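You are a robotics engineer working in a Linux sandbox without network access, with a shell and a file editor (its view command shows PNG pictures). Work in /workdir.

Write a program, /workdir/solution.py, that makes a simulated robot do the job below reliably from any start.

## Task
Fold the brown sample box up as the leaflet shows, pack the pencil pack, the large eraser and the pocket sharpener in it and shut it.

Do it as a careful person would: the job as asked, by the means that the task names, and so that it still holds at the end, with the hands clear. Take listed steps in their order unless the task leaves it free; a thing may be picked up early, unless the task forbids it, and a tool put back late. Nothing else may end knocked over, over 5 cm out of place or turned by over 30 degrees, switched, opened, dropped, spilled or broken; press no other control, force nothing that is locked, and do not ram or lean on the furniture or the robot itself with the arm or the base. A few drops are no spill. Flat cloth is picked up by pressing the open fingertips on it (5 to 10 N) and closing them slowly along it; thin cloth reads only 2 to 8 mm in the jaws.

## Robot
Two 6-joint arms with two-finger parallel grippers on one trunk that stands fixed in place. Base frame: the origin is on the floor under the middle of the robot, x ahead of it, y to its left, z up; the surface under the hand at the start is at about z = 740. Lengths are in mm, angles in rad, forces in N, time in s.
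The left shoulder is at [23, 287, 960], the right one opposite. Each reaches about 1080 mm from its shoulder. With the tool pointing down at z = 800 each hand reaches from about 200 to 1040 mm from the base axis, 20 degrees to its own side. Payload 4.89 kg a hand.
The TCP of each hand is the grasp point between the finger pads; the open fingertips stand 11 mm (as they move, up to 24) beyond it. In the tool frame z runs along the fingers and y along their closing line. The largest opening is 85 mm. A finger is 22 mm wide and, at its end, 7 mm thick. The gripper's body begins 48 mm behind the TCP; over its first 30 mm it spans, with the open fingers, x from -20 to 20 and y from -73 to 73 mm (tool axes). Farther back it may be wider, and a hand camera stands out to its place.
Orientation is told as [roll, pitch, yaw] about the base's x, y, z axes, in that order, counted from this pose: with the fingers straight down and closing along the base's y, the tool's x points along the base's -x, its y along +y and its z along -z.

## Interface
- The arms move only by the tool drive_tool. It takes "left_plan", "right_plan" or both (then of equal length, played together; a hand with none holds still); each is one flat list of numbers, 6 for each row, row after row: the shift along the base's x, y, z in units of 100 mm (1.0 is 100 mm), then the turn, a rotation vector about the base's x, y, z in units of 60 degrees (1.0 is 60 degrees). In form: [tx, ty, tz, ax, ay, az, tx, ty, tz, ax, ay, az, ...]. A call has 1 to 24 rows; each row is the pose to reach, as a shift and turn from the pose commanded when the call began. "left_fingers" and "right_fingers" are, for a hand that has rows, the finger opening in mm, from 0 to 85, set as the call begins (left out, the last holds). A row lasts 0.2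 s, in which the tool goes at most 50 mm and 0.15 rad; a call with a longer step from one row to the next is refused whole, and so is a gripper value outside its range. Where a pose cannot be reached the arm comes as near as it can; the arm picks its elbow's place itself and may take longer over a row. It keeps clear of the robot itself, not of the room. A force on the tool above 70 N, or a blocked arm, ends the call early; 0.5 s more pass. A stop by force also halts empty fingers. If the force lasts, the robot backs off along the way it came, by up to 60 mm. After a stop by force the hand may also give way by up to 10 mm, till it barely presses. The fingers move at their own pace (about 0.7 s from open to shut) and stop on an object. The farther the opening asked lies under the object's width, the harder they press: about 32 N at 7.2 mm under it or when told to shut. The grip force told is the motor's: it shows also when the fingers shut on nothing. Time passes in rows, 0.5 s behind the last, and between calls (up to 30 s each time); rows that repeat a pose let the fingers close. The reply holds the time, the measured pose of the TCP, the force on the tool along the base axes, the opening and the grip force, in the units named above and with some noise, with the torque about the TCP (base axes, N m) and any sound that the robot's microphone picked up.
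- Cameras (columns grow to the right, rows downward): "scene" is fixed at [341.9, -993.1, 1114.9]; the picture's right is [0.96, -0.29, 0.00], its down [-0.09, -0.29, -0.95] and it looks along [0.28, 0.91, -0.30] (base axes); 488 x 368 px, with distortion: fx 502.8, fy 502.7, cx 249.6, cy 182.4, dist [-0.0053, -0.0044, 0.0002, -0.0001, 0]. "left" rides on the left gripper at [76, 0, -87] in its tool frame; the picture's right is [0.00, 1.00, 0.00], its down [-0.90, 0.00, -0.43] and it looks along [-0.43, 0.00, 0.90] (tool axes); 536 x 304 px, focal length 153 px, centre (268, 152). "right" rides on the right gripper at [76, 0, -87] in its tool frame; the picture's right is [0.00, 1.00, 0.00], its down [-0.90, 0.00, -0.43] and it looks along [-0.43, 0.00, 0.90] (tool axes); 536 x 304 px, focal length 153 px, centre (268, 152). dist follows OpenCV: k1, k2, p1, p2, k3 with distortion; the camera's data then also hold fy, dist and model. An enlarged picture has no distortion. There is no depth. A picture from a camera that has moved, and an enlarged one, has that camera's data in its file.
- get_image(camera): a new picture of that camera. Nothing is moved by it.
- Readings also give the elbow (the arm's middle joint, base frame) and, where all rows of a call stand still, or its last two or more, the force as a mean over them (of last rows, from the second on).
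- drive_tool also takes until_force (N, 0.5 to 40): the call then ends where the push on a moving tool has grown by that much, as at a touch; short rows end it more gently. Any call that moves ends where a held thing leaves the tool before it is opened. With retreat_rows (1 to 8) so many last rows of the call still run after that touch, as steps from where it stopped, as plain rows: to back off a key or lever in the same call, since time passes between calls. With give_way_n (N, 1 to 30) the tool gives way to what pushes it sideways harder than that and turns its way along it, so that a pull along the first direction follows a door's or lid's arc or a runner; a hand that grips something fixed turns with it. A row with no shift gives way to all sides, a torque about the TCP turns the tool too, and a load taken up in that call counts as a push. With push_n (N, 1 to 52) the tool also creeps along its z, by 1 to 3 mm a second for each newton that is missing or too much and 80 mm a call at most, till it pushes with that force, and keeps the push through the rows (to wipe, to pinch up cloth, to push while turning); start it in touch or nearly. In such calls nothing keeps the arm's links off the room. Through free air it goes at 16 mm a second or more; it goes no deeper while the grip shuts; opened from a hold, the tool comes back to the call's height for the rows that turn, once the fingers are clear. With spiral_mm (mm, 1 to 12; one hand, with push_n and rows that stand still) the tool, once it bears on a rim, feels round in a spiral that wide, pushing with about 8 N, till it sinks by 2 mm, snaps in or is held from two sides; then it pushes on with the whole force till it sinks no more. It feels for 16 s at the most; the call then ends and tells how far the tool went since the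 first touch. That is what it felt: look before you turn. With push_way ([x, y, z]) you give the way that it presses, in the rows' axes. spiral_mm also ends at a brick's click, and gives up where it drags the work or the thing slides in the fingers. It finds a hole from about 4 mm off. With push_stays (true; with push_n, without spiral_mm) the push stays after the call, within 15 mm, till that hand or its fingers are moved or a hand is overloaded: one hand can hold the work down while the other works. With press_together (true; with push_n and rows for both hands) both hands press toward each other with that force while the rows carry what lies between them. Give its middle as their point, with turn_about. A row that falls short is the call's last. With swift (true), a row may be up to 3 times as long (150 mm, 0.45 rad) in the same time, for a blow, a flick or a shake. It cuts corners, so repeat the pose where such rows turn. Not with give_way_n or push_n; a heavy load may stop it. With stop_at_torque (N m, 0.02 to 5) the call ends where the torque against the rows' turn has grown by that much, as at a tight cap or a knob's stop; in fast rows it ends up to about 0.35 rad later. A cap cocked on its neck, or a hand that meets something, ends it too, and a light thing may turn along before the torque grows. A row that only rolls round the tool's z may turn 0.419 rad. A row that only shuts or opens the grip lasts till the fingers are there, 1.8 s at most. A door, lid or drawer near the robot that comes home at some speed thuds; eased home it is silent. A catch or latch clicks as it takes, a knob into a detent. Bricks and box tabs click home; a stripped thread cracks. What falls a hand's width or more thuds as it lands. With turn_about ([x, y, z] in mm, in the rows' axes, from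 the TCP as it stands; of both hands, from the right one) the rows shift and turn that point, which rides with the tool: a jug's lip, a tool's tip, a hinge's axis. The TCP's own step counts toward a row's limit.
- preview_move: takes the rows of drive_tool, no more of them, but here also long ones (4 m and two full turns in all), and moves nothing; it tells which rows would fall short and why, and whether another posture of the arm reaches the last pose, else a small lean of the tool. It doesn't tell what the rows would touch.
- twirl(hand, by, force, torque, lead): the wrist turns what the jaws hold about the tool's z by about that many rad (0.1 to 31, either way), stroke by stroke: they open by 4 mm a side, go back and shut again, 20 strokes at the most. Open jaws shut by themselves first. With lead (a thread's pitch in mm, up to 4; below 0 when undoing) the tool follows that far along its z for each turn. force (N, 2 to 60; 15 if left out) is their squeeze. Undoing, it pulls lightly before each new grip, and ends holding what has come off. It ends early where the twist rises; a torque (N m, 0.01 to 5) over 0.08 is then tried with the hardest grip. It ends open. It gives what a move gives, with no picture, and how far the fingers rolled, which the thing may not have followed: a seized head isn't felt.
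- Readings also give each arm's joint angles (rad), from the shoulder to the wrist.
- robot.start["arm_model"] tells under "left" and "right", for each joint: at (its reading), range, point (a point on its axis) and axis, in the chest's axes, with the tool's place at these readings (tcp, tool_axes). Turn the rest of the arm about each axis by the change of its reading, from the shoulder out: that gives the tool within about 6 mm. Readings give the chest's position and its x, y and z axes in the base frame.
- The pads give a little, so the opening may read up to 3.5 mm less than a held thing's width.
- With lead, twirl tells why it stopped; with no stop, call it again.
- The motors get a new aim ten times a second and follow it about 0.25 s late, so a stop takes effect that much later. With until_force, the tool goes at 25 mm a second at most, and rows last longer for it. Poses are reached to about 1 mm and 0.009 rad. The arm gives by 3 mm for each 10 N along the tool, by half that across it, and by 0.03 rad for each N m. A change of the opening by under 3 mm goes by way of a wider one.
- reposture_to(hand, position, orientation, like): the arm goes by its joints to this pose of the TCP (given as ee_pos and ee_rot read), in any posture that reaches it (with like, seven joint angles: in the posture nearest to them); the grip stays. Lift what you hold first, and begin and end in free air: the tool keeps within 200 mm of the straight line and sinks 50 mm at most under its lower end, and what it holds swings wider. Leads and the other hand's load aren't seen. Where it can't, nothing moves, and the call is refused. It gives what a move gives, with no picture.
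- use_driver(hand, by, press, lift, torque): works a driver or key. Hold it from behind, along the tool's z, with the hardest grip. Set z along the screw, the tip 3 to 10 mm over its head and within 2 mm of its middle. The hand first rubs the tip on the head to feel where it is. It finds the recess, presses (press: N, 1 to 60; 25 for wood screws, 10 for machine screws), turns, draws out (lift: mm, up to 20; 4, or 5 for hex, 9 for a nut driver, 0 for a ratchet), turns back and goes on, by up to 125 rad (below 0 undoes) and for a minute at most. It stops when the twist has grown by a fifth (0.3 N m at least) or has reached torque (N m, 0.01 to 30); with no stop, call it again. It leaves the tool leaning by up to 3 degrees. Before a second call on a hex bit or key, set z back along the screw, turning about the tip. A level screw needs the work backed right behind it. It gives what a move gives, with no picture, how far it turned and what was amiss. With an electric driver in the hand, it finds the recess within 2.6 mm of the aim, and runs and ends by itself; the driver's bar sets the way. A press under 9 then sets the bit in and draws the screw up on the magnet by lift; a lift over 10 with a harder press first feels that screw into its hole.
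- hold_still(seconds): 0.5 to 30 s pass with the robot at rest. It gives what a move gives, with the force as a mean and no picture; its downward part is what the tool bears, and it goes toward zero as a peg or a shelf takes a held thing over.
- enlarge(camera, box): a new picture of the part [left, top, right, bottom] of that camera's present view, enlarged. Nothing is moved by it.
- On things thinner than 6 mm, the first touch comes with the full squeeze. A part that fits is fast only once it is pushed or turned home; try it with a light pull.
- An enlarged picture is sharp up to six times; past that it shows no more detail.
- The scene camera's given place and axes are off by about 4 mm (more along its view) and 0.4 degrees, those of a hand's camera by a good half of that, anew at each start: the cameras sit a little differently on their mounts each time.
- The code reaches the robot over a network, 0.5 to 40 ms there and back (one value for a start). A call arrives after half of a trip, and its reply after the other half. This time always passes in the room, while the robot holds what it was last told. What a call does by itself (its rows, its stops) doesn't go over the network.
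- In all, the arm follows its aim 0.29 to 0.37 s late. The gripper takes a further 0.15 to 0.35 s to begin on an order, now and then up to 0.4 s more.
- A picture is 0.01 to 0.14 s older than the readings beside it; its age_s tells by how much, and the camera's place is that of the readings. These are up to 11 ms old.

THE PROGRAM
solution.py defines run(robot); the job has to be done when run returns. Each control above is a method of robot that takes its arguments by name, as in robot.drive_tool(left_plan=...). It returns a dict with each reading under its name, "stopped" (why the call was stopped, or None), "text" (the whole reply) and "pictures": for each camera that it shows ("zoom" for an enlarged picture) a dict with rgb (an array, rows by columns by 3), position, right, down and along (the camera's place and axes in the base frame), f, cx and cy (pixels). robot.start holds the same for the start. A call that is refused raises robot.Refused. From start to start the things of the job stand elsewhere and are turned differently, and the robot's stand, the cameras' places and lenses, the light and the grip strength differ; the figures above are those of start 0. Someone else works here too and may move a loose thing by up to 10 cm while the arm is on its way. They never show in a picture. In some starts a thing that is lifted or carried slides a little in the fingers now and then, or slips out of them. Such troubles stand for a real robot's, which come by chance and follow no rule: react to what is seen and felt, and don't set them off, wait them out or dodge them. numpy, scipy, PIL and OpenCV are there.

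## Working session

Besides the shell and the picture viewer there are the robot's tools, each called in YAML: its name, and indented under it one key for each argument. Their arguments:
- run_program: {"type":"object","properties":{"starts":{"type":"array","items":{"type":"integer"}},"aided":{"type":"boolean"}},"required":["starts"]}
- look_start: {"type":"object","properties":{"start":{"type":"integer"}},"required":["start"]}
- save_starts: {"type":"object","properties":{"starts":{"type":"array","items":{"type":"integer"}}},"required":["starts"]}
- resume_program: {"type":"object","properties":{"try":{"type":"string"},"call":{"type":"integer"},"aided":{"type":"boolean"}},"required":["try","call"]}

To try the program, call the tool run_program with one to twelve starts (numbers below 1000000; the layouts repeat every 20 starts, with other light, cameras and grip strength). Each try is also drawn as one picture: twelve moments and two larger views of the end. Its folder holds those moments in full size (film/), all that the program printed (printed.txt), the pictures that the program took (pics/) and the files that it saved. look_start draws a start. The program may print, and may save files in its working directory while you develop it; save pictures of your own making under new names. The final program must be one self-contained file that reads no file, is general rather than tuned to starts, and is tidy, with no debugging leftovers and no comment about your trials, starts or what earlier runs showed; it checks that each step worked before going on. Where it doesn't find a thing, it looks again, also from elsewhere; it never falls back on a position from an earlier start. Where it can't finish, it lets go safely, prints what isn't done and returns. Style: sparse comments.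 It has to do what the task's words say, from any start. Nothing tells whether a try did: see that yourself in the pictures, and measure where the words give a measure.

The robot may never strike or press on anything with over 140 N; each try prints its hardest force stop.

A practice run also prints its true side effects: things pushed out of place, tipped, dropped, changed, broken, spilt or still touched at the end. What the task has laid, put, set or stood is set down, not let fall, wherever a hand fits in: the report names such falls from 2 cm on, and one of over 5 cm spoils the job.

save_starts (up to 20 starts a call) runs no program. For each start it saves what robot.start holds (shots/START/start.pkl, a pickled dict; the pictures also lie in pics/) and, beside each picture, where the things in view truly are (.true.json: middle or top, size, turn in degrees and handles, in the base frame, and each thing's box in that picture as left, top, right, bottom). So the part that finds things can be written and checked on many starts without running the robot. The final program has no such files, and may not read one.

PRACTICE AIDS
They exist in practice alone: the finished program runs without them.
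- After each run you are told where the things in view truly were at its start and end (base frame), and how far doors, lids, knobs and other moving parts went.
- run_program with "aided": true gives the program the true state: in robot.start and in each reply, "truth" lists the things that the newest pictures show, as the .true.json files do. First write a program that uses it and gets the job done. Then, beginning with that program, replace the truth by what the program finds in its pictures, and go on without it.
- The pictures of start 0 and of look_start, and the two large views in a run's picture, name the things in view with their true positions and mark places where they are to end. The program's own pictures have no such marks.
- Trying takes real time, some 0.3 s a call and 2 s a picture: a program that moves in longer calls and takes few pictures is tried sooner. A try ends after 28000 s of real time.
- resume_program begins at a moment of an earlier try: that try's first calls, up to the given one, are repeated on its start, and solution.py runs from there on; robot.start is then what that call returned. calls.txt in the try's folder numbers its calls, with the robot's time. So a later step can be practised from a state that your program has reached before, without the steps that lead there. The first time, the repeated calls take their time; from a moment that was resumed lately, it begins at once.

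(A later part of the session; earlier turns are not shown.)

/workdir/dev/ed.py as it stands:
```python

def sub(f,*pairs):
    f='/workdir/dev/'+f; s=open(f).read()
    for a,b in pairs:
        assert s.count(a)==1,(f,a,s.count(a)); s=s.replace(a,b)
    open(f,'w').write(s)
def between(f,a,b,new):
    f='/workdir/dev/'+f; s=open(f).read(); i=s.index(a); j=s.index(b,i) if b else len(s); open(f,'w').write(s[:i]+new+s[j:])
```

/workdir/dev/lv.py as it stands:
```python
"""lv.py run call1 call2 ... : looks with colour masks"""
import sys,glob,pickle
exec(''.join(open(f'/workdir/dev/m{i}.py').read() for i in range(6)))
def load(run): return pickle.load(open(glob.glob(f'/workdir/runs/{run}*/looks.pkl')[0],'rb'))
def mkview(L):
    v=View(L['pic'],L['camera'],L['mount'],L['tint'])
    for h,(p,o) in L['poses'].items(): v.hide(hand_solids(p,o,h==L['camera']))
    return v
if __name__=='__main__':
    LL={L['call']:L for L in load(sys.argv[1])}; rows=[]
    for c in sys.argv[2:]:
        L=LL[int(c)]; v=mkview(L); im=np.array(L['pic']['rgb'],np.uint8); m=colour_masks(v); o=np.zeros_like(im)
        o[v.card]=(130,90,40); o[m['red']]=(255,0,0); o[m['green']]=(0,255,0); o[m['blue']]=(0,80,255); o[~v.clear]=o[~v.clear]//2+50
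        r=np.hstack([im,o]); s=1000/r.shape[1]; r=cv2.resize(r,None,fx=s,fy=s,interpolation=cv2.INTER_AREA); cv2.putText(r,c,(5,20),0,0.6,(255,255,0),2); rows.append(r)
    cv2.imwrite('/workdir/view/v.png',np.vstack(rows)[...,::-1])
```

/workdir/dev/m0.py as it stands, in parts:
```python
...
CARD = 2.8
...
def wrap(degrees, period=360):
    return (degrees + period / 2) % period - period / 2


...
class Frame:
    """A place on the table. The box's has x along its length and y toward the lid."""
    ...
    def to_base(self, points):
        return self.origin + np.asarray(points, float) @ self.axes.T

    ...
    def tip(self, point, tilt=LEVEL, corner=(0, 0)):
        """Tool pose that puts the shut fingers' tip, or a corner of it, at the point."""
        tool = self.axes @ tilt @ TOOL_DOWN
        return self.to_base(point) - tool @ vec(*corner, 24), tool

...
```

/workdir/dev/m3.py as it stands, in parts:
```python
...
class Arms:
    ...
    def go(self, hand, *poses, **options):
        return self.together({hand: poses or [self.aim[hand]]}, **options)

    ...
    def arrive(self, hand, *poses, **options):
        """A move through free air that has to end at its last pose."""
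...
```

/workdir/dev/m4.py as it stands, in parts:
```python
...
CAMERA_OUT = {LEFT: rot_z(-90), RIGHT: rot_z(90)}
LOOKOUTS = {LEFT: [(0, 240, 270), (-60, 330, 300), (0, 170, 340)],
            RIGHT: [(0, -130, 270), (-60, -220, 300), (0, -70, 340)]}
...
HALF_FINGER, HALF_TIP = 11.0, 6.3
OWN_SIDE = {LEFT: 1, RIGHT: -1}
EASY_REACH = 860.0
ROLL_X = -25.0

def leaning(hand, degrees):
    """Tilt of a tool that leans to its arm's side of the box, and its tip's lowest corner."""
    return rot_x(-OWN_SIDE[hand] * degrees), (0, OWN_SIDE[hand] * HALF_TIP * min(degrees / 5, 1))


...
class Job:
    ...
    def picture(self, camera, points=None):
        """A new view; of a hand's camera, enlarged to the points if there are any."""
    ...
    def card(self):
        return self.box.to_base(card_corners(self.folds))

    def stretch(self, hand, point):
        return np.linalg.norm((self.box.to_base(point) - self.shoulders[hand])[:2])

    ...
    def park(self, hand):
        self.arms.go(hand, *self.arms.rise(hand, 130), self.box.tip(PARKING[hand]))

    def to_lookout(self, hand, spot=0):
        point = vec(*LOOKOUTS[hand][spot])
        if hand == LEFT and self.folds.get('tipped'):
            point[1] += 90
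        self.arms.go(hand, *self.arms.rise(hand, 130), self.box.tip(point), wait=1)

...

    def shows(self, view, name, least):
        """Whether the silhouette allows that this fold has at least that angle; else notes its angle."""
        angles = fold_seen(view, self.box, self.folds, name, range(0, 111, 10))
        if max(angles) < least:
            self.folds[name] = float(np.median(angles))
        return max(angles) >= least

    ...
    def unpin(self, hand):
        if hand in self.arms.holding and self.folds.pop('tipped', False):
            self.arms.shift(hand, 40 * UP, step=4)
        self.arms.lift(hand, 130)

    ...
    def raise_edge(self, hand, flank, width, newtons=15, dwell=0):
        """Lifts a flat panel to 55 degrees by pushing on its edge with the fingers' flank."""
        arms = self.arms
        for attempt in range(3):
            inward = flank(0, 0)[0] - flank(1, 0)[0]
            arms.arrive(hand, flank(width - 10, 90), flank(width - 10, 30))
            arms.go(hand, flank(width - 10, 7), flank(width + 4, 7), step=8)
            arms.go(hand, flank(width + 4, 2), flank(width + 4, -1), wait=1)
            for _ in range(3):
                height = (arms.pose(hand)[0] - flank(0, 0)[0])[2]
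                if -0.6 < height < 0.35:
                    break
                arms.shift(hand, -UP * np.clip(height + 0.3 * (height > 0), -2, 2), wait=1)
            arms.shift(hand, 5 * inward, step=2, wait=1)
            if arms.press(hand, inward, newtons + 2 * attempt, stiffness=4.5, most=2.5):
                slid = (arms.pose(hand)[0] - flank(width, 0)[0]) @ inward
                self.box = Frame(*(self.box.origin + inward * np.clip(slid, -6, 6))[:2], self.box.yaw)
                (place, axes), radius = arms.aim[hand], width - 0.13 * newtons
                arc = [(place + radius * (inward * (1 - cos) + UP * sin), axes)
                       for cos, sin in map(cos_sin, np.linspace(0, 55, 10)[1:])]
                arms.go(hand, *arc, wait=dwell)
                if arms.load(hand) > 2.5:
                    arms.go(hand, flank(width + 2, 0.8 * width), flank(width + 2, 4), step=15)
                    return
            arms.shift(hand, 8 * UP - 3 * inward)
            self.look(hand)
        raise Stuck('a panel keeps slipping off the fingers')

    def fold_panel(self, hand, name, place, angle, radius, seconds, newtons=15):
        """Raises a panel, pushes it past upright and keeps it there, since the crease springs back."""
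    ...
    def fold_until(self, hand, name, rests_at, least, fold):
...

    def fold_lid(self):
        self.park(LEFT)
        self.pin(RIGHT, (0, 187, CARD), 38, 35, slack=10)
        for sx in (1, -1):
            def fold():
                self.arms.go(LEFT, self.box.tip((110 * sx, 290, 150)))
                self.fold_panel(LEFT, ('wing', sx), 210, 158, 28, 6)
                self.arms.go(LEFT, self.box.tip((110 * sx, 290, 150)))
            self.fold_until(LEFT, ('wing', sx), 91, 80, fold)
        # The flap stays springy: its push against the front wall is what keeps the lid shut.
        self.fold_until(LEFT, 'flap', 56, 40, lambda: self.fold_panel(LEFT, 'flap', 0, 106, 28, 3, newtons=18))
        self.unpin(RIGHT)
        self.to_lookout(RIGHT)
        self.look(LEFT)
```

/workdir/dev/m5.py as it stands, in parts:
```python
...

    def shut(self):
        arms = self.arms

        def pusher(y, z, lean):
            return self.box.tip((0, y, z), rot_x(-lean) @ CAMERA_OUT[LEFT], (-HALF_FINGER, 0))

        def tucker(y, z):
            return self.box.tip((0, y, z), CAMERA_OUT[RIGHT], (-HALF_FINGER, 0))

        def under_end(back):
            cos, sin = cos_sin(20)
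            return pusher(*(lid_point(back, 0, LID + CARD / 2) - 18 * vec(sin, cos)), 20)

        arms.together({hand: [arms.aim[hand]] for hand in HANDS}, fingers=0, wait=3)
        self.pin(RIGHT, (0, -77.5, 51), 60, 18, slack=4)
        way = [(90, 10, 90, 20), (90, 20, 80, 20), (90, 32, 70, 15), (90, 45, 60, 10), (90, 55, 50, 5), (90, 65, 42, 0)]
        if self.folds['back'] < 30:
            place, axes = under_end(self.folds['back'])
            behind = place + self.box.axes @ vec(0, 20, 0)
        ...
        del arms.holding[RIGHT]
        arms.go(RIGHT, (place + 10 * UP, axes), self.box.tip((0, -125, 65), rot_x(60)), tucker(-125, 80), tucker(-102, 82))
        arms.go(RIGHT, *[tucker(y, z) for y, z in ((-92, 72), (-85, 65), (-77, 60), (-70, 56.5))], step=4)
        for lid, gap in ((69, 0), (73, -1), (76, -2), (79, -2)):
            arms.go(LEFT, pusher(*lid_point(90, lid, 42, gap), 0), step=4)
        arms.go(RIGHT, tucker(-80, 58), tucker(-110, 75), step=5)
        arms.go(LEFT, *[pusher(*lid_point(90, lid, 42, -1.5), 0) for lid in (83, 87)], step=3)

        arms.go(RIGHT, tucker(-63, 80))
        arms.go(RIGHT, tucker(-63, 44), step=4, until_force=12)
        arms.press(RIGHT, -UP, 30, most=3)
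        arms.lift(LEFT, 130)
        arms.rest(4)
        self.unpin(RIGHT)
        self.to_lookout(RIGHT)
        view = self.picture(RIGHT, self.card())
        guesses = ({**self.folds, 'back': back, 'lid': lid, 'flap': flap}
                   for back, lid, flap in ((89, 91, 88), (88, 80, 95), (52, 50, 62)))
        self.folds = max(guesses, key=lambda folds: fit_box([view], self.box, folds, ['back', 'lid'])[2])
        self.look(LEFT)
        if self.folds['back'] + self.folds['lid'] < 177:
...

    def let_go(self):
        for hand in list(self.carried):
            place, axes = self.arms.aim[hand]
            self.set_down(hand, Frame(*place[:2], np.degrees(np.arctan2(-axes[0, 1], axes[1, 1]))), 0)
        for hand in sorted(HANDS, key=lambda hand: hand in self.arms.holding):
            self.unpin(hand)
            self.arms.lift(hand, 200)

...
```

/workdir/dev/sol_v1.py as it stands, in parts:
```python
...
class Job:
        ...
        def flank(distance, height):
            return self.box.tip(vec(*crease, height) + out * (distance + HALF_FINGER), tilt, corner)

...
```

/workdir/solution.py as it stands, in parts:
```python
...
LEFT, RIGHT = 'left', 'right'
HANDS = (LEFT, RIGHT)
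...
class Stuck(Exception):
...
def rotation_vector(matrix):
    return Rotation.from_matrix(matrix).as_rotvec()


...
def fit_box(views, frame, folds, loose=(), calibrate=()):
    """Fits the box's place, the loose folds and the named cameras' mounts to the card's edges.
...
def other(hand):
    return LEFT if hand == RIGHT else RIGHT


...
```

```bash
cd /workdir; for r in 049 050 051; do echo == $r; cut -c1-150 runs/${r}_start3/printed.txt | head -40; done; tail -40 runs/051_start3/solution.py
```

```text
== 049
[-0.19, -0.04, 0.0, 2.618, 2.594, 1.555, -0.244] [43.8, 409.3, 1385.9] [376.8, 340.5, 813.1] [0.3, -0.6, 0.2]
still [0.0, -0.4, 0.5] None
still [-0.5, 1.0, 0.4] None
still [-0.2, -0.5, 0.3] None
-4.4 [376.4, 340.1, 809.0] [1.0, 0.5, -0.8] [-0.03, 0.0, 0.01] None
-3 [375.5, 340.6, 806.0] [-0.5, -0.3, -0.3] [-0.02, 0.02, 0.01] None
7 [376.7, 341.2, 813.6] [-0.2, -0.1, -0.8] [0.03, 0.0, 0.01] None
-4.4 [376.5, 340.3, 809.4] [-0.6, -0.5, 0.6] [0.01, 0.01, -0.01] None
-3 [376.1, 340.3, 806.3] [-0.1, 0.4, 0.2] [-0.02, -0.01, -0.02] None
== 050
== 051
            except Stuck:
                if not tries_left or not self.things:
                    raise
            self.let_go()
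            for hand in HANDS:
                self.park(hand)
            self.look(RIGHT)


def run(robot):
    job = Job(robot)
    steps = [('finding the box', job.find_box),
             ('folding the sides', job.fold_sides),
             ('folding the ears', job.fold_ears),
             ('folding and locking the front wall', job.fold_front),
             ('folding the back wall', job.fold_back),
             ("folding the lid's wings and flap", job.fold_lid),
             ('packing the pencil pack', lambda: job.pack('pencil pack', RIGHT, (0, 42, 0))),
             ('packing the eraser', lambda: job.pack('eraser', LEFT, (-52, -22, 90))),
             ('packing the sharpener', lambda: job.pack('sharpener', LEFT, (14, -22, 90))),
             ('shutting the lid', job.shut)]
    for number, (_, step) in enumerate(steps):
        try:
            job.persist(step)
        except (Stuck, robot.Refused) as trouble:
            print(f'Stopped: {trouble}. Not done:', '; '.join(name for name, _ in steps[number:]))
            break
    job.let_go()
def run(robot):
    A=Arms(robot); F=Frame(484,117,-1); f=open('log.txt','w')
    def g(tag,*ps,**k):
        ok=A.go(LEFT,*[F.tip(p,*tl) for p in ps],**k); r=A.reading
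        if tag in 'cd': print(tag,f"{F.tip_of(A.pose(LEFT),tl[1])[2]:.1f}/{r['left_force'][2]:.0f}",'STOP' if r['stopped'] else '',end=' ',file=f,flush=True)
    tl=leaning(LEFT,0); g('in',(-110,250,150),fingers=0); y,x=210,-164
    for lean,z in ((10,-1),(18,-1),(28,-1),(0,0.8)):
        tl=leaning(LEFT,lean); print('\n--',lean,z,file=f)
        for k in range(7):
            g('a',(x+14,y,60),(x+14,y,30)); g('b',(x+14,y,7),(x,y,7),step=8); g('c',(x,y,2.5),(x,y,z),wait=1); g('d',(x+2,y,z),step=1,wait=1); g('e',(x,y,20))
        print(A.reading['left_joint angles'],file=f)
    g('up',(-110,215,200))
```

```bash
cd /workdir; for r in 050 051; do echo == $r; cut -c1-400 runs/${r}_start3/log.txt | head -40; done; tail -14 runs/050_start3/solution.py; grep -c . runs/051_start3/calls.txt; grep -i -n "stop" runs/051_start3/calls.txt | head
```

```text
== 050
in [-110.3, 251.7, 149.6] [0.0, -0.0, 0.0] 
-- 210 40
a [-151.1, 209.6, 68.1] [0.0, 1.0, 0.0] 
b [-163.5, 209.8, 47.5] [-0.0, -0.0, -0.0] 
c [-163.7, 211.4, 40.3] [-1.0, -0.0, -0.0] 
d [-160.8, 209.5, 39.2] [0.0, -0.0, -1.0] 
e [-164.1, 210.4, 62.9] [0.0, -1.0, -1.0] 
-- 210 40
a [-150.4, 210.0, 67.9] [-0.0, -0.0, -0.0] 
b [-164.1, 209.9, 47.0] [0.0, -1.0, 1.0] 
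c [-163.8, 210.0, 39.8] [-0.0, 1.0, 0.0] 
d [-161.7, 209.9, 39.6] [0.0, 0.0, -1.0] 
e [-164.2, 209.9, 58.7] [1.0, -0.0, -1.0] 
-- 210 40
a [-148.1, 210.2, 68.4] [-0.0, 1.0, 0.0] 
b [-164.0, 209.6, 48.2] [-1.0, 0.0, -0.0] 
c [-164.7, 210.1, 39.9] [-0.0, -0.0, -0.0] 
d [-162.7, 210.3, 38.9] [0.0, -0.0, 0.0] 
e [-163.1, 210.9, 59.8] [0.0, 1.0, 0.0] 
-- 210 40
a [-151.5, 212.4, 69.4] [-0.0, -1.0, -0.0] 
b [-164.4, 209.3, 46.1] [0.0, -1.0, 0.0] 
c [-164.6, 208.8, 39.7] [0.0, 1.0, -0.0] 
d [-161.9, 209.6, 38.6] [0.0, 1.0, -0.0] 
e [-164.3, 208.0, 61.6] [0.0, -1.0, -1.0] 
-- 210 40
a [-151.7, 208.6, 71.2] [-0.0, -0.0, -0.0] 
b [-162.0, 210.9, 46.7] [-1.0, 0.0, 0.0] 
c [-163.1, 210.4, 38.5] [0.0, 1.0, 0.0] 
d [-162.4, 209.7, 37.3] [-1.0, 0.0, 1.0] 
e [-164.5, 208.8, 58.3] [1.0, -0.0, 0.0] 
-- 210 0
a [-147.6, 211.4, 29.7] [-1.0, -0.0, 1.0] 
b [-164.9, 210.4, 6.0] [-0.0, 0.0, 0.0] 
c [-164.8, 209.4, -0.1] [0.0, 0.0, 2.0] stopped in row 3 (left hand): the force on the tool passed its limit at 70 N (the readings are from after the stop); the commanded pose is n
d [-161.9, 209.7, 0.1] [-1.0, -0.0, 0.0] 
e [-164.4, 209.6, 22.4] [0.0, -0.0, 0.0] 
-- 210 0
a [-149.2, 212.2, 30.1] [-0.0, -1.0, 0.0] 
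b [-163.8, 208.5, 6.2] [0.0, -0.0, -1.0] 
== 051

-- 10 -1
c 5.9/-0  d 3.9/-1  c 6.0/0  d 6.0/-1  c 8.2/-0  d 8.2/-0  c 3.7/-0  d 3.8/0  c 5.9/0  d 5.9/-0  c 1.9/7  d 1.9/4  c 4.1/-0  d 4.2/0  [-0.325, 0.033, 0.0, 2.786, 2.761, 1.408, -0.346]

-- 18 -1
c 7.6/-1  d 7.5/0  c 5.0/-1  d 5.0/0  c 7.0/0  d 6.0/0  c 5.2/0  d 5.2/-0  c 6.9/0  d 6.9/-0  c 5.9/0  d 5.9/1  c 5.2/-0  d 5.2/1  [-0.454, 0.026, 0.0, 2.779, 2.662, 1.293, -0.489]

-- 28 -1
c 5.6/-0  d 5.6/0  c 6.5/0  d 4.5/0  c 7.3/0  d 7.1/-1  c 8.0/-0  d 7.2/-1  c 6.5/-1  d 5.4/-0  c 7.6/0  d 7.6/-1  c 5.3/-0  d 4.3/0  [-0.618, 0.047, 0.0, 2.773, 2.513, 1.183, -0.7]

-- 0 0.8
c -0.1/2  d -0.1/0  c 0.9/2  d -0.1/4 STOP c 0.5/0  d 0.8/-0  c 0.4/0  d 1.5/0  c 0.1/1  d 1.2/-0  c 2.7/-1  d 1.6/0  c 1.5/1  d 1.2/-0  [-0.173, -0.045, 0.0, 2.761, 2.716, 1.573, -0.192]
    job.let_go()
def run(robot):
    A=Arms(robot); F=Frame(484,117,-1); f=open('log.txt','w')
    def g(tag,*ps,**k):
        ok=A.go(LEFT,*[F.tip(p) for p in ps],**k); r=A.reading
        print(tag,np.round(F.tip_of(A.pose(LEFT)),1).tolist(),np.round(r['left_force']).tolist(),(r['stopped'] or '')[:140],file=f,flush=True)
    g('in',(-110,250,150),fingers=0)
    for y,x in ((210,-164),(15,-176)):
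        for z0 in (40,0):
            for k in range(5):
                print('--',y,z0,file=f)
                g('a',(x+14,y,90+z0),(x+14,y,30+z0)); g('b',(x+14,y,7+z0),(x,y,7+z0),step=8); g('c',(x,y,2+z0),(x,y,-1+z0),wait=1); g('d',(x+2,y,-1+z0),step=1,wait=1); g('e',(x,y,20+z0))
        print(A.reading['left_joint angles'],file=f); robot.get_image(camera='left')
    g('up',(-110,15,200))
142
```

```bash
cd /workdir; grep -E "^(--|c|d|\[)" runs/050_start3/log.txt | cut -c1-70 | awk '/^--/{k=$2" "$3} /^[cd]/{n[k]++; if(/stopped/) s[k]++} /^\[/{print} END{for(k in n) print k,n[k],s[k]+0}'; cat dev/x.py | head -30; ls shots | head -30
```

```text
[-0.166, -0.023, 0.0, 2.759, 2.735, 1.576, -0.183]
[0.494, 0.19, 0.0, 2.491, 2.683, 1.573, 0.476]
210 0 10 6
210 40 10 0
15 40 10 0
15 0 10 0
FRS={0: (554, -138, -26), 1: (626, -71, 24), 2: (649, -95, 15), 3: (484, 117, -1), 4: (650, -115, 36), 5: (582, -106, -2), 6: (465, 18, -13), 7: (725, -123, 5), 8: (493, -74, -4), 9: (594, -208, 22), 10: (598, -125, -5), 11: (705, -56, 22), 12: (591, -70, 10), 13: (591, -110, -3), 14: (605, -81, -4), 15: (581, 89, -15), 16: (591, -147, 11), 17: (562, 1, -8), 18: (609, -36, 20), 19: (713, -54, 5)}
def run(robot):
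    J=Job(robot); A=J.arms; out=open('log.txt','w')
    for n,f in FRS.items():
        F=J.box=Frame(*f); W=J.side_hand(); H=other(W); o=OWN_SIDE[W]; T=F.tip
        pin=lambda h,p,l:T(p,*leaning(h,l))
        lean=np.clip(0.5*(J.stretch(W,(176,15*o,0))-EASY_REACH),0,30); tl=leaning(W,lean)
        fing=lambda y,z,l,c:T((ROLL_X,y,z),rot_x(-l)@CAMERA_OUT[RIGHT],(-11*c,0))
        pres=lambda y,z:T((85,y,z),rot_x(-30)@CAMERA_OUT[LEFT])
        push=lambda y,z,l:T((0,y,z),rot_x(-l)@CAMERA_OUT[LEFT],(-11,0)); tuck=lambda y,z:T((0,y,z),CAMERA_OUT[RIGHT],(-11,0))
        ears=lambda h:[T((x,OWN_SIDE[h]*y,z)) for x,y,z in ((137,116,110),(153,116,70),(90,47,18),(146,45,70),(115,130,130),(-137,116,110),(-153,116,18),(-90,47,18),(-146,45,70))]
        K={'sides':(H,pin(H,(0,-20*o,0),35),[T((115,130*o,130)),T((162,15*o,90),*tl),T((177,15*o,0),*tl),T((97,15*o,20),*tl),T((115,130*o,130)),T((-115,130*o,130)),T((-177,15*o,0)),T((-97,15*o,20))]),
           'ears1':(H,pin(H,(0,-20*o,0),35),ears(W)),'ears2':(W,pin(W,(0,40*o,0),35),ears(H)),
           'rim':(LEFT,pin(LEFT,(ROLL_X,-133,0),48),[T(LOOKOUTS[RIGHT][0]),fing(-210,150,0,1),fing(-171,90,0,1),fing(-181,0,0,1),fing(-160,37,0,1)]),
           'roll':(LEFT,pin(LEFT,(ROLL_X,58,0),40),[fing(-184,4,0,1),fing(-56,86,0,1),fing(-51,48,32,1),fing(-51,37,38,1),fing(-62,38,35,-1),fing(-76,9,6,-1)]),
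           'lock':(RIGHT,fing(-76,3,6,-1),[pin(LEFT,(ROLL_X,58,106),40),T((40,90,130),rot_x(-35)@rot_z(-45)),pres(20,115),pres(-76,90),pres(-76,45)]),
           'lock2':(LEFT,pres(20,115),[fing(-76,3,6,-1),fing(-66,95,6,-1)]),
           'tip':(LEFT,pin(LEFT,(0,118,0),45),[tuck(-83,20),tuck(-22,131),tuck(95,167)]),
           'wings':(RIGHT,pin(RIGHT,(0,187,0),38),[T((0,330,270)),T((110,290,150)),T((150,210,90)),T((164,210,0)),T((95,210,14)),T((110,290,150)),T((-110,290,150)),T((-164,210,0)),T((-95,210,14)),T((-110,290,150)),T((0,335,90),CAMERA_OUT[LEFT]),T((0,288,28),CAMERA_OUT[LEFT])]),
           'shut':(RIGHT,pin(RIGHT,(0,-77.5,51),60),[push(300,22,20),push(150,175,20),push(44,69,0)]),
           'tuck':(LEFT,push(44,69,0),[T((0,-125,65),rot_x(60)),tuck(-125,80),tuck(-102,82),tuck(-70,56),tuck(-63,80),tuck(-63,50)]),
           'place':(RIGHT,T(LOOKOUTS[RIGHT][0]),[T((14,-22,110),CAMERA_OUT[LEFT]),T((14,-22,5),CAMERA_OUT[LEFT]),T((-52,-22,140),CAMERA_OUT[LEFT])])}
        print(n,f,W,round(lean),file=out)
        for k,(h,hp,way) in K.items():
            w=other(h); P={h:[hp]*(len(way)+1),w:[T((0,260*OWN_SIDE[w],250))]+way}; a={}
            for g in HANDS:
                p,R=A.aim[g]; a[g+'_plan']=[float(v) for q,Q in P[g] for v in (*(q-p)/100,*rotation_vector(Q@R.T)/(np.pi/3))]
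            try: t=robot.preview_move(**a)['text']
            except robot.Refused as e: t='REFUSED '+str(e)
            if t.strip()!='every row is in reach': print('   ',k,t.replace('\n',' | ')[:330],file=out)
0
1
10
11
12
13
14
15
16
17
18
19
2
3
4
5
6
7
8
9
```

```bash
cd /workdir; cat > dev/t9.py <<'E'
import sys,json; sys.path.insert(0,'/workdir/dev')
from lv import *
for s in range(20):
    T=json.load(open(glob.glob(f'/workdir/shots/{s}/pics/*scene*.true.json')[0])) if glob.glob(f'/workdir/shots/{s}/pics/*scene*.true.json') else json.load(open(glob.glob(f'/workdir/shots/{s}/*scene*.true.json')[0]))
    T=T if isinstance(T,list) else T.get('things',T)
    b=[t for t in T if t['name']=='brown sample box'][0]; F=Frame(*b['centre'][:2],wrap(b['yaw'],180))
    st=lambda p,y: round(np.linalg.norm(F.to_base((*p,0))[:2]-(60,y)))
    print(s,np.round([F.x,F.y,F.yaw]),'nearwing L',st((-163,210),420),st((-163,190),420),st((-163,250),420),'R',st((-163,210),-420),'| farwing L',st((163,210),420),'| nearside L',st((-176,15),420),'R',st((-176,-15),-420),'farside L',st((176,15),420),'R',st((176,-15),-420),'| flap',st((0,335),420),'inner',st((-25,-195),-420))
E
python3 dev/t9.py
```

```text
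0 [ 554. -138.  -26.] nearwing L 531 534 527 R 698 | farwing L 855 | nearside L 579 R 477 farside L 906 R 673 | flap 690 inner 404
1 [626. -71.  24.] nearwing L 494 513 456 R 579 | farwing L 671 | nearside L 679 R 489 farside L 827 R 838 | flap 468 inner 643
2 [649. -95.  15.] nearwing L 518 535 484 R 615 | farwing L 743 | nearside L 686 R 499 farside L 882 R 842 | flap 538 inner 629
3 [484. 117.  -1.] nearwing L 280 286 270 R 795 | farwing L 598 | nearside L 378 R 581 farside L 667 R 793 | flap 431 inner 523
4 [ 650. -115.   36.] nearwing L 570 590 530 R 506 | farwing L 656 | nearside L 765 R 494 farside L 836 R 841 | flap 474 inner 697
5 [ 582. -106.   -2.] nearwing L 480 493 457 R 644 | farwing L 763 | nearside L 612 R 461 farside L 869 R 756 | flap 567 inner 505
6 [465.  18. -13.] nearwing L 335 341 326 R 740 | farwing L 654 | nearside L 421 R 517 farside L 720 R 690 | flap 486 inner 422
7 [ 725. -123.    5.] nearwing L 596 610 571 R 690 | farwing L 870 | nearside L 731 R 559 farside L 983 R 893 | flap 669 inner 665
8 [493. -74.  -4.] nearwing L 395 408 370 R 634 | farwing L 678 | nearside L 534 R 428 farside L 783 R 686 | flap 484 inner 423
9 [ 595. -208.   22.] nearwing L 581 601 542 R 461 | farwing L 712 | nearside L 772 R 400 farside L 883 R 752 | flap 518 inner 585
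10 [ 598. -125.   -5.] nearwing L 509 520 487 R 651 | farwing L 799 | nearside L 630 R 467 farside L 899 R 760 | flap 605 inner 507
11 [705. -56.  22.] nearwing L 538 556 503 R 648 | farwing L 751 | nearside L 711 R 564 farside L 895 R 914 | flap 545 inner 716
12 [591. -71.  10.] nearwing L 457 474 426 R 624 | farwing L 703 | nearside L 619 R 471 farside L 831 R 796 | flap 500 inner 561
13 [ 591. -110.   -3.] nearwing L 491 503 468 R 650 | farwing L 778 | nearside L 619 R 467 farside L 881 R 762 | flap 582 inner 509
14 [605. -81.  -4.] nearwing L 486 497 466 R 686 | farwing L 783 | nearside L 601 R 499 farside L 877 R 784 | flap 592 inner 527
15 [581.  89. -15.] nearwing L 427 426 431 R 862 | farwing L 752 | nearside L 446 R 642 farside L 784 R 821 | flap 608 inner 553
16 [ 591. -147.   11.] nearwing L 513 531 478 R 557 | farwing L 730 | nearside L 685 R 425 farside L 872 R 765 | flap 524 inner 549
17 [562.   1.  -8.] nearwing L 415 422 404 R 749 | farwing L 731 | nearside L 503 R 540 farside L 802 R 775 | flap 556 inner 506
18 [609. -36.  20.] nearwing L 451 470 416 R 617 | farwing L 662 | nearside L 629 R 497 farside L 805 R 838 | flap 457 inner 623
19 [713. -54.   5.] nearwing L 549 560 526 R 733 | farwing L 836 | nearside L 672 R 585 farside L 939 R 907 | flap 639 inner 667
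```

```bash
cd /workdir/dev; python3 - <<'E'
from ed import sub, between
between('m5.py',"        self.unpin(RIGHT)\n        self.to_lookout(RIGHT)\n        view = self.picture(RIGHT","    def let_go",'''        self.unpin(RIGHT)
        self.park(LEFT)
        self.to_lookout(RIGHT)
        self.folds.update(back=89, lid=91, flap=88)
        self.box = fit_box([self.picture(RIGHT, self.card())], self.box, self.folds)[0]
        self.to_lookout(LEFT)
        if not self.shows(self.picture(LEFT), 'lid', 88, range(46, 92, 3)):
            if self.folds['lid'] < 70:
                self.folds.update(back=52, lid=50, flap=62)
            raise Stuck('the lid does not stay shut')

''')
sub('m4.py',("def shows(self, view, name, least):","def shows(self, view, name, least, choices=range(0, 111, 10)):"),
 ("name, range(0, 111, 10))\n        if max","name, choices)\n        if max"))
E
cat > x2.py <<'E'
FRS={3: (484, 117, -1), 6: (465, 18, -13), 8: (493, -74, -4), 15: (581, 89, -15)}
def run(robot):
    J=Job(robot); A=J.arms; out=open('log.txt','w')
    for n,f in FRS.items():
        F=J.box=Frame(*f); T=F.tip
        pin=lambda h,p,l:T(p,*leaning(h,l))
        way=[T(LOOKOUTS[RIGHT][0]),T((-110,130,150)),T((-150,210,90)),T((-164,210,0)),T((-140,210,32)),T((-95,210,14)),T((-142,210,90)),T((-110,130,150))]
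        K={f'{x},{y},{l}':(LEFT,pin(LEFT,(x,y,0),l),way) for x,y,l in ((0,233,38),(30,215,38),(30,233,45),(0,187,45))}
        print(n,f,file=out)
        for k,(h,hp,way) in K.items():
            w=other(h); P={h:[hp]*(len(way)+1),w:[T((0,260*OWN_SIDE[w],250))]+way}; a={}
            for g in HANDS:
                p,R=A.aim[g]; a[g+'_plan']=[float(v) for q,Q in P[g] for v in (*(q-p)/100,*rotation_vector(Q@R.T)/(np.pi/3))]
            try: t=robot.preview_move(**a)['text']
            except robot.Refused as e: t='REFUSED '+str(e)
            print('   ',k,t.replace('\n',' | ')[:330],file=out)
E
cd ..; dev/B final; cat dev/x2.py >> solution.py
```

```text
(no output)
```

run_program:
  starts: [3]
  aided: true

```text
start 3: the program ran to its end; ended at 1 s after 16 calls; force stops 0; side effects: none; picture: runs/052_start3/film.png
truly, at the start (base frame, mm): brown sample box middle [484.0, 117.0, 741.0], turned -1.0 degrees; pencil pack middle [521.0, -281.0, 748.0], turned -64.0 degrees; brown sample box inside top [484.0, 118.0, 743.0], turned -1.0 degrees; large eraser middle [353.0, 507.0, 748.0], turned -98.0 degrees; pocket sharpener middle [422.0, 539.0, 749.0], turned 161.0 degrees; brown sample box right front ear middle [620.0, 7.0, 741.0], turned to -0.0 degrees (shut 90.0, open 0.0); brown sample box front wall middle [482.0, 11.0, 741.0], turned to -0.0 degrees (shut 90.0, open 0.0); brown sample box wall top middle [482.0, -17.0, 741.0], turned to -0.0 degrees (shut 90.0, open 0.0); brown sample box inner wall middle [481.0, -43.0, 741.0], turned to -0.0 degrees (shut 90.0, open 0.0); leaflet middle [790.0, 59.0, 873.0], turned -93.0 degrees; brown sample box right side middle [622.0, 114.0, 741.0], turned to 0.0 degrees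 (shut 90.0, open 0.0); brown sample box lid flap middle [489.0, 419.0, 741.0], turned to 0.0 degrees (shut 90.0, open 0.0); brown sample box right back ear middle [624.0, 220.0, 741.0], turned to 0.0 degrees (shut 90.0, open 0.0); brown sample box back wall middle [486.0, 222.0, 741.0], turned to -0.0 degrees (shut 90.0, open 0.0); brown sample box left front ear middle [344.0, 12.0, 741.0], turned to -0.0 degrees (shut 90.0, open 0.0); green t-shirt middle [459.0, 743.0, 773.0]
truly, at the end (base frame, mm): brown sample box middle [484.0, 117.0, 741.0], turned -1.0 degrees; pencil pack middle [521.0, -281.0, 748.0], turned -64.0 degrees; brown sample box inside top [484.0, 118.0, 743.0], turned -1.0 degrees; large eraser middle [353.0, 507.0, 748.0], turned -98.0 degrees; pocket sharpener middle [422.0, 539.0, 749.0], turned 161.0 degrees; brown sample box right front ear middle [620.0, 7.0, 741.0], turned to -0.0 degrees (shut 90.0, open 0.0); brown sample box front wall middle [482.0, 11.0, 741.0], turned to -0.0 degrees (shut 90.0, open 0.0); brown sample box wall top middle [482.0, -17.0, 741.0], turned to -0.0 degrees (shut 90.0, open 0.0); brown sample box inner wall middle [481.0, -43.0, 741.0], turned to -0.0 degrees (shut 90.0, open 0.0); leaflet middle [790.0, 59.0, 873.0], turned -93.0 degrees; brown sample box right side middle [622.0, 114.0, 741.0], turned to 0.0 degrees (shut 90.0, open 0.0); brown sample box lid flap middle [489.0, 419.0, 741.0], turned to 0.0 degrees (shut 90.0, open 0.0); brown sample box right back ear middle [624.0, 220.0, 741.0], turned to 0.0 degrees (shut 90.0, open 0.0); brown sample box back wall middle [486.0, 222.0, 741.0], turned to -0.0 degrees (shut 90.0, open 0.0); brown sample box left front ear middle [344.0, 12.0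, 741.0], turned to -0.0 degrees (shut 90.0, open 0.0); green t-shirt middle [459.0, 743.0, 773.0]
truly, parts that move: brown sample box right front ear turns from 90 (shut) to 0 (open) degrees: -0 at the start, -0 to -0 on the way, -0 at the end; brown sample box front wall turns from 90 (shut) to 0 (open) degrees: -0 at the start, -0 to -0 on the way, -0 at the end; brown sample box wall top turns from 90 (shut) to 0 (open) degrees: -0 at the start, -0 to -0 on the way, -0 at the end; brown sample box inner wall turns from 90 (shut) to 0 (open) degrees: -0 at the start, -0 to -0 on the way, -0 at the end; brown sample box right side turns from 90 (shut) to 0 (open) degrees: 0 at the start, 0 to 0 on the way, 0 at the end; brown sample box lid flap turns from 90 (shut) to 0 (open) degrees: 0 at the start, 0 to 0 on the way, 0 at the end; brown sample box right back ear turns from 90 (shut) to 0 (open) degrees: 0 at the start, 0 to 0 on the way, 0 at the end; brown sample box back wall turns from 90 (shut) to 0 (open) degrees: -0 at the start, -0 to -0 on the way, -0 at the end
```

```bash
cd /workdir; cat runs/052*/log.txt; dev/B final
```

```text
3 (484, 117, -1)
    0,233,38 every row is in reach
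    30,215,38 every row is in reach
    30,233,45 every row is in reach
    0,187,45 every row is in reach
6 (465, 18, -13)
    0,233,38 every row is in reach
    30,215,38 every row is in reach
    30,233,45 every row is in reach
    0,187,45 every row is in reach
8 (493, -74, -4)
    0,233,38 every row is in reach
    30,215,38 every row is in reach
    30,233,45 every row is in reach
    0,187,45 every row is in reach
15 (581, 89, -15)
    0,233,38 every row is in reach
    30,215,38 every row is in reach
    30,233,45 every row is in reach
    0,187,45 every row is in reach
```

```bash
cd /workdir/dev; python3 - <<'E'
from ed import sub, between
between('m4.py',"    def fold_lid(self):","        # The flap stays",'''    def fold_wing(self, hand, sx):
        def fold():
            beside = self.box.tip((110 * sx, 210 + 80 * OWN_SIDE[hand], 150))
            self.arms.go(hand, beside)
            self.fold_panel(hand, ('wing', sx), 210, 158, 28, 6)
            self.arms.go(hand, beside)
        self.fold_until(hand, ('wing', sx), 91, 80, fold)

    def fold_lid(self):
        if self.stretch(LEFT, (-163, 210, 0)) < CRAMPED and ('wing', -1) not in self.done:
            self.park(RIGHT)
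            self.pin(LEFT, (15, 228, CARD), 38, 35, slack=10)
            self.fold_wing(RIGHT, -1)
            self.unpin(LEFT)
        self.park(LEFT)
        self.pin(RIGHT, (0, 187, CARD), 38, 35, slack=10)
        for sx in (1, -1):
            self.fold_wing(LEFT, sx)
''')
sub('m4.py',("EASY_REACH = 860.0\n","CRAMPED, EASY_REACH = 370.0, 860.0\n"),
 ("            arms.go(hand, flank(width + 4, 2), flank(width + 4, -1), wait=1)\n","            arms.go(hand, flank(width + 4, 3))\n            arms.go(hand, flank(width + 4, -0.8), step=1.3, wait=1)\n"))
sub('m5.py',('''    def shut(self):
        arms = self.arms

        def pusher''','''    def tucker(self, y, z):
        return self.box.tip((0, y, z), CAMERA_OUT[RIGHT], (-HALF_FINGER, 0))

    def swing_lid(self):
        """The left hand brings the lid over while the right one holds the tray, then tucks the flap in."""
        arms, tucker = self.arms, self.tucker

        def pusher'''),
('''        def tucker(y, z):
            return self.box.tip((0, y, z), CAMERA_OUT[RIGHT], (-HALF_FINGER, 0))

''',''),
('''step=3)

        arms.go(RIGHT, tucker(-63, 80))
        arms.go(RIGHT, tucker(-63, 44), step=4, until_force=12)
''','''step=3)

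    def shut(self):
        arms = self.arms
        if self.folds.get('lid', 0) < 70:
            self.swing_lid()
        else:
            arms.arrive(RIGHT, self.tucker(-63, 130))
        arms.go(RIGHT, self.tucker(-63, 80))
        arms.go(RIGHT, self.tucker(-63, 44), step=4, until_force=12)
'''))
E
cd ..; dev/B
```

```text
(no output)
```

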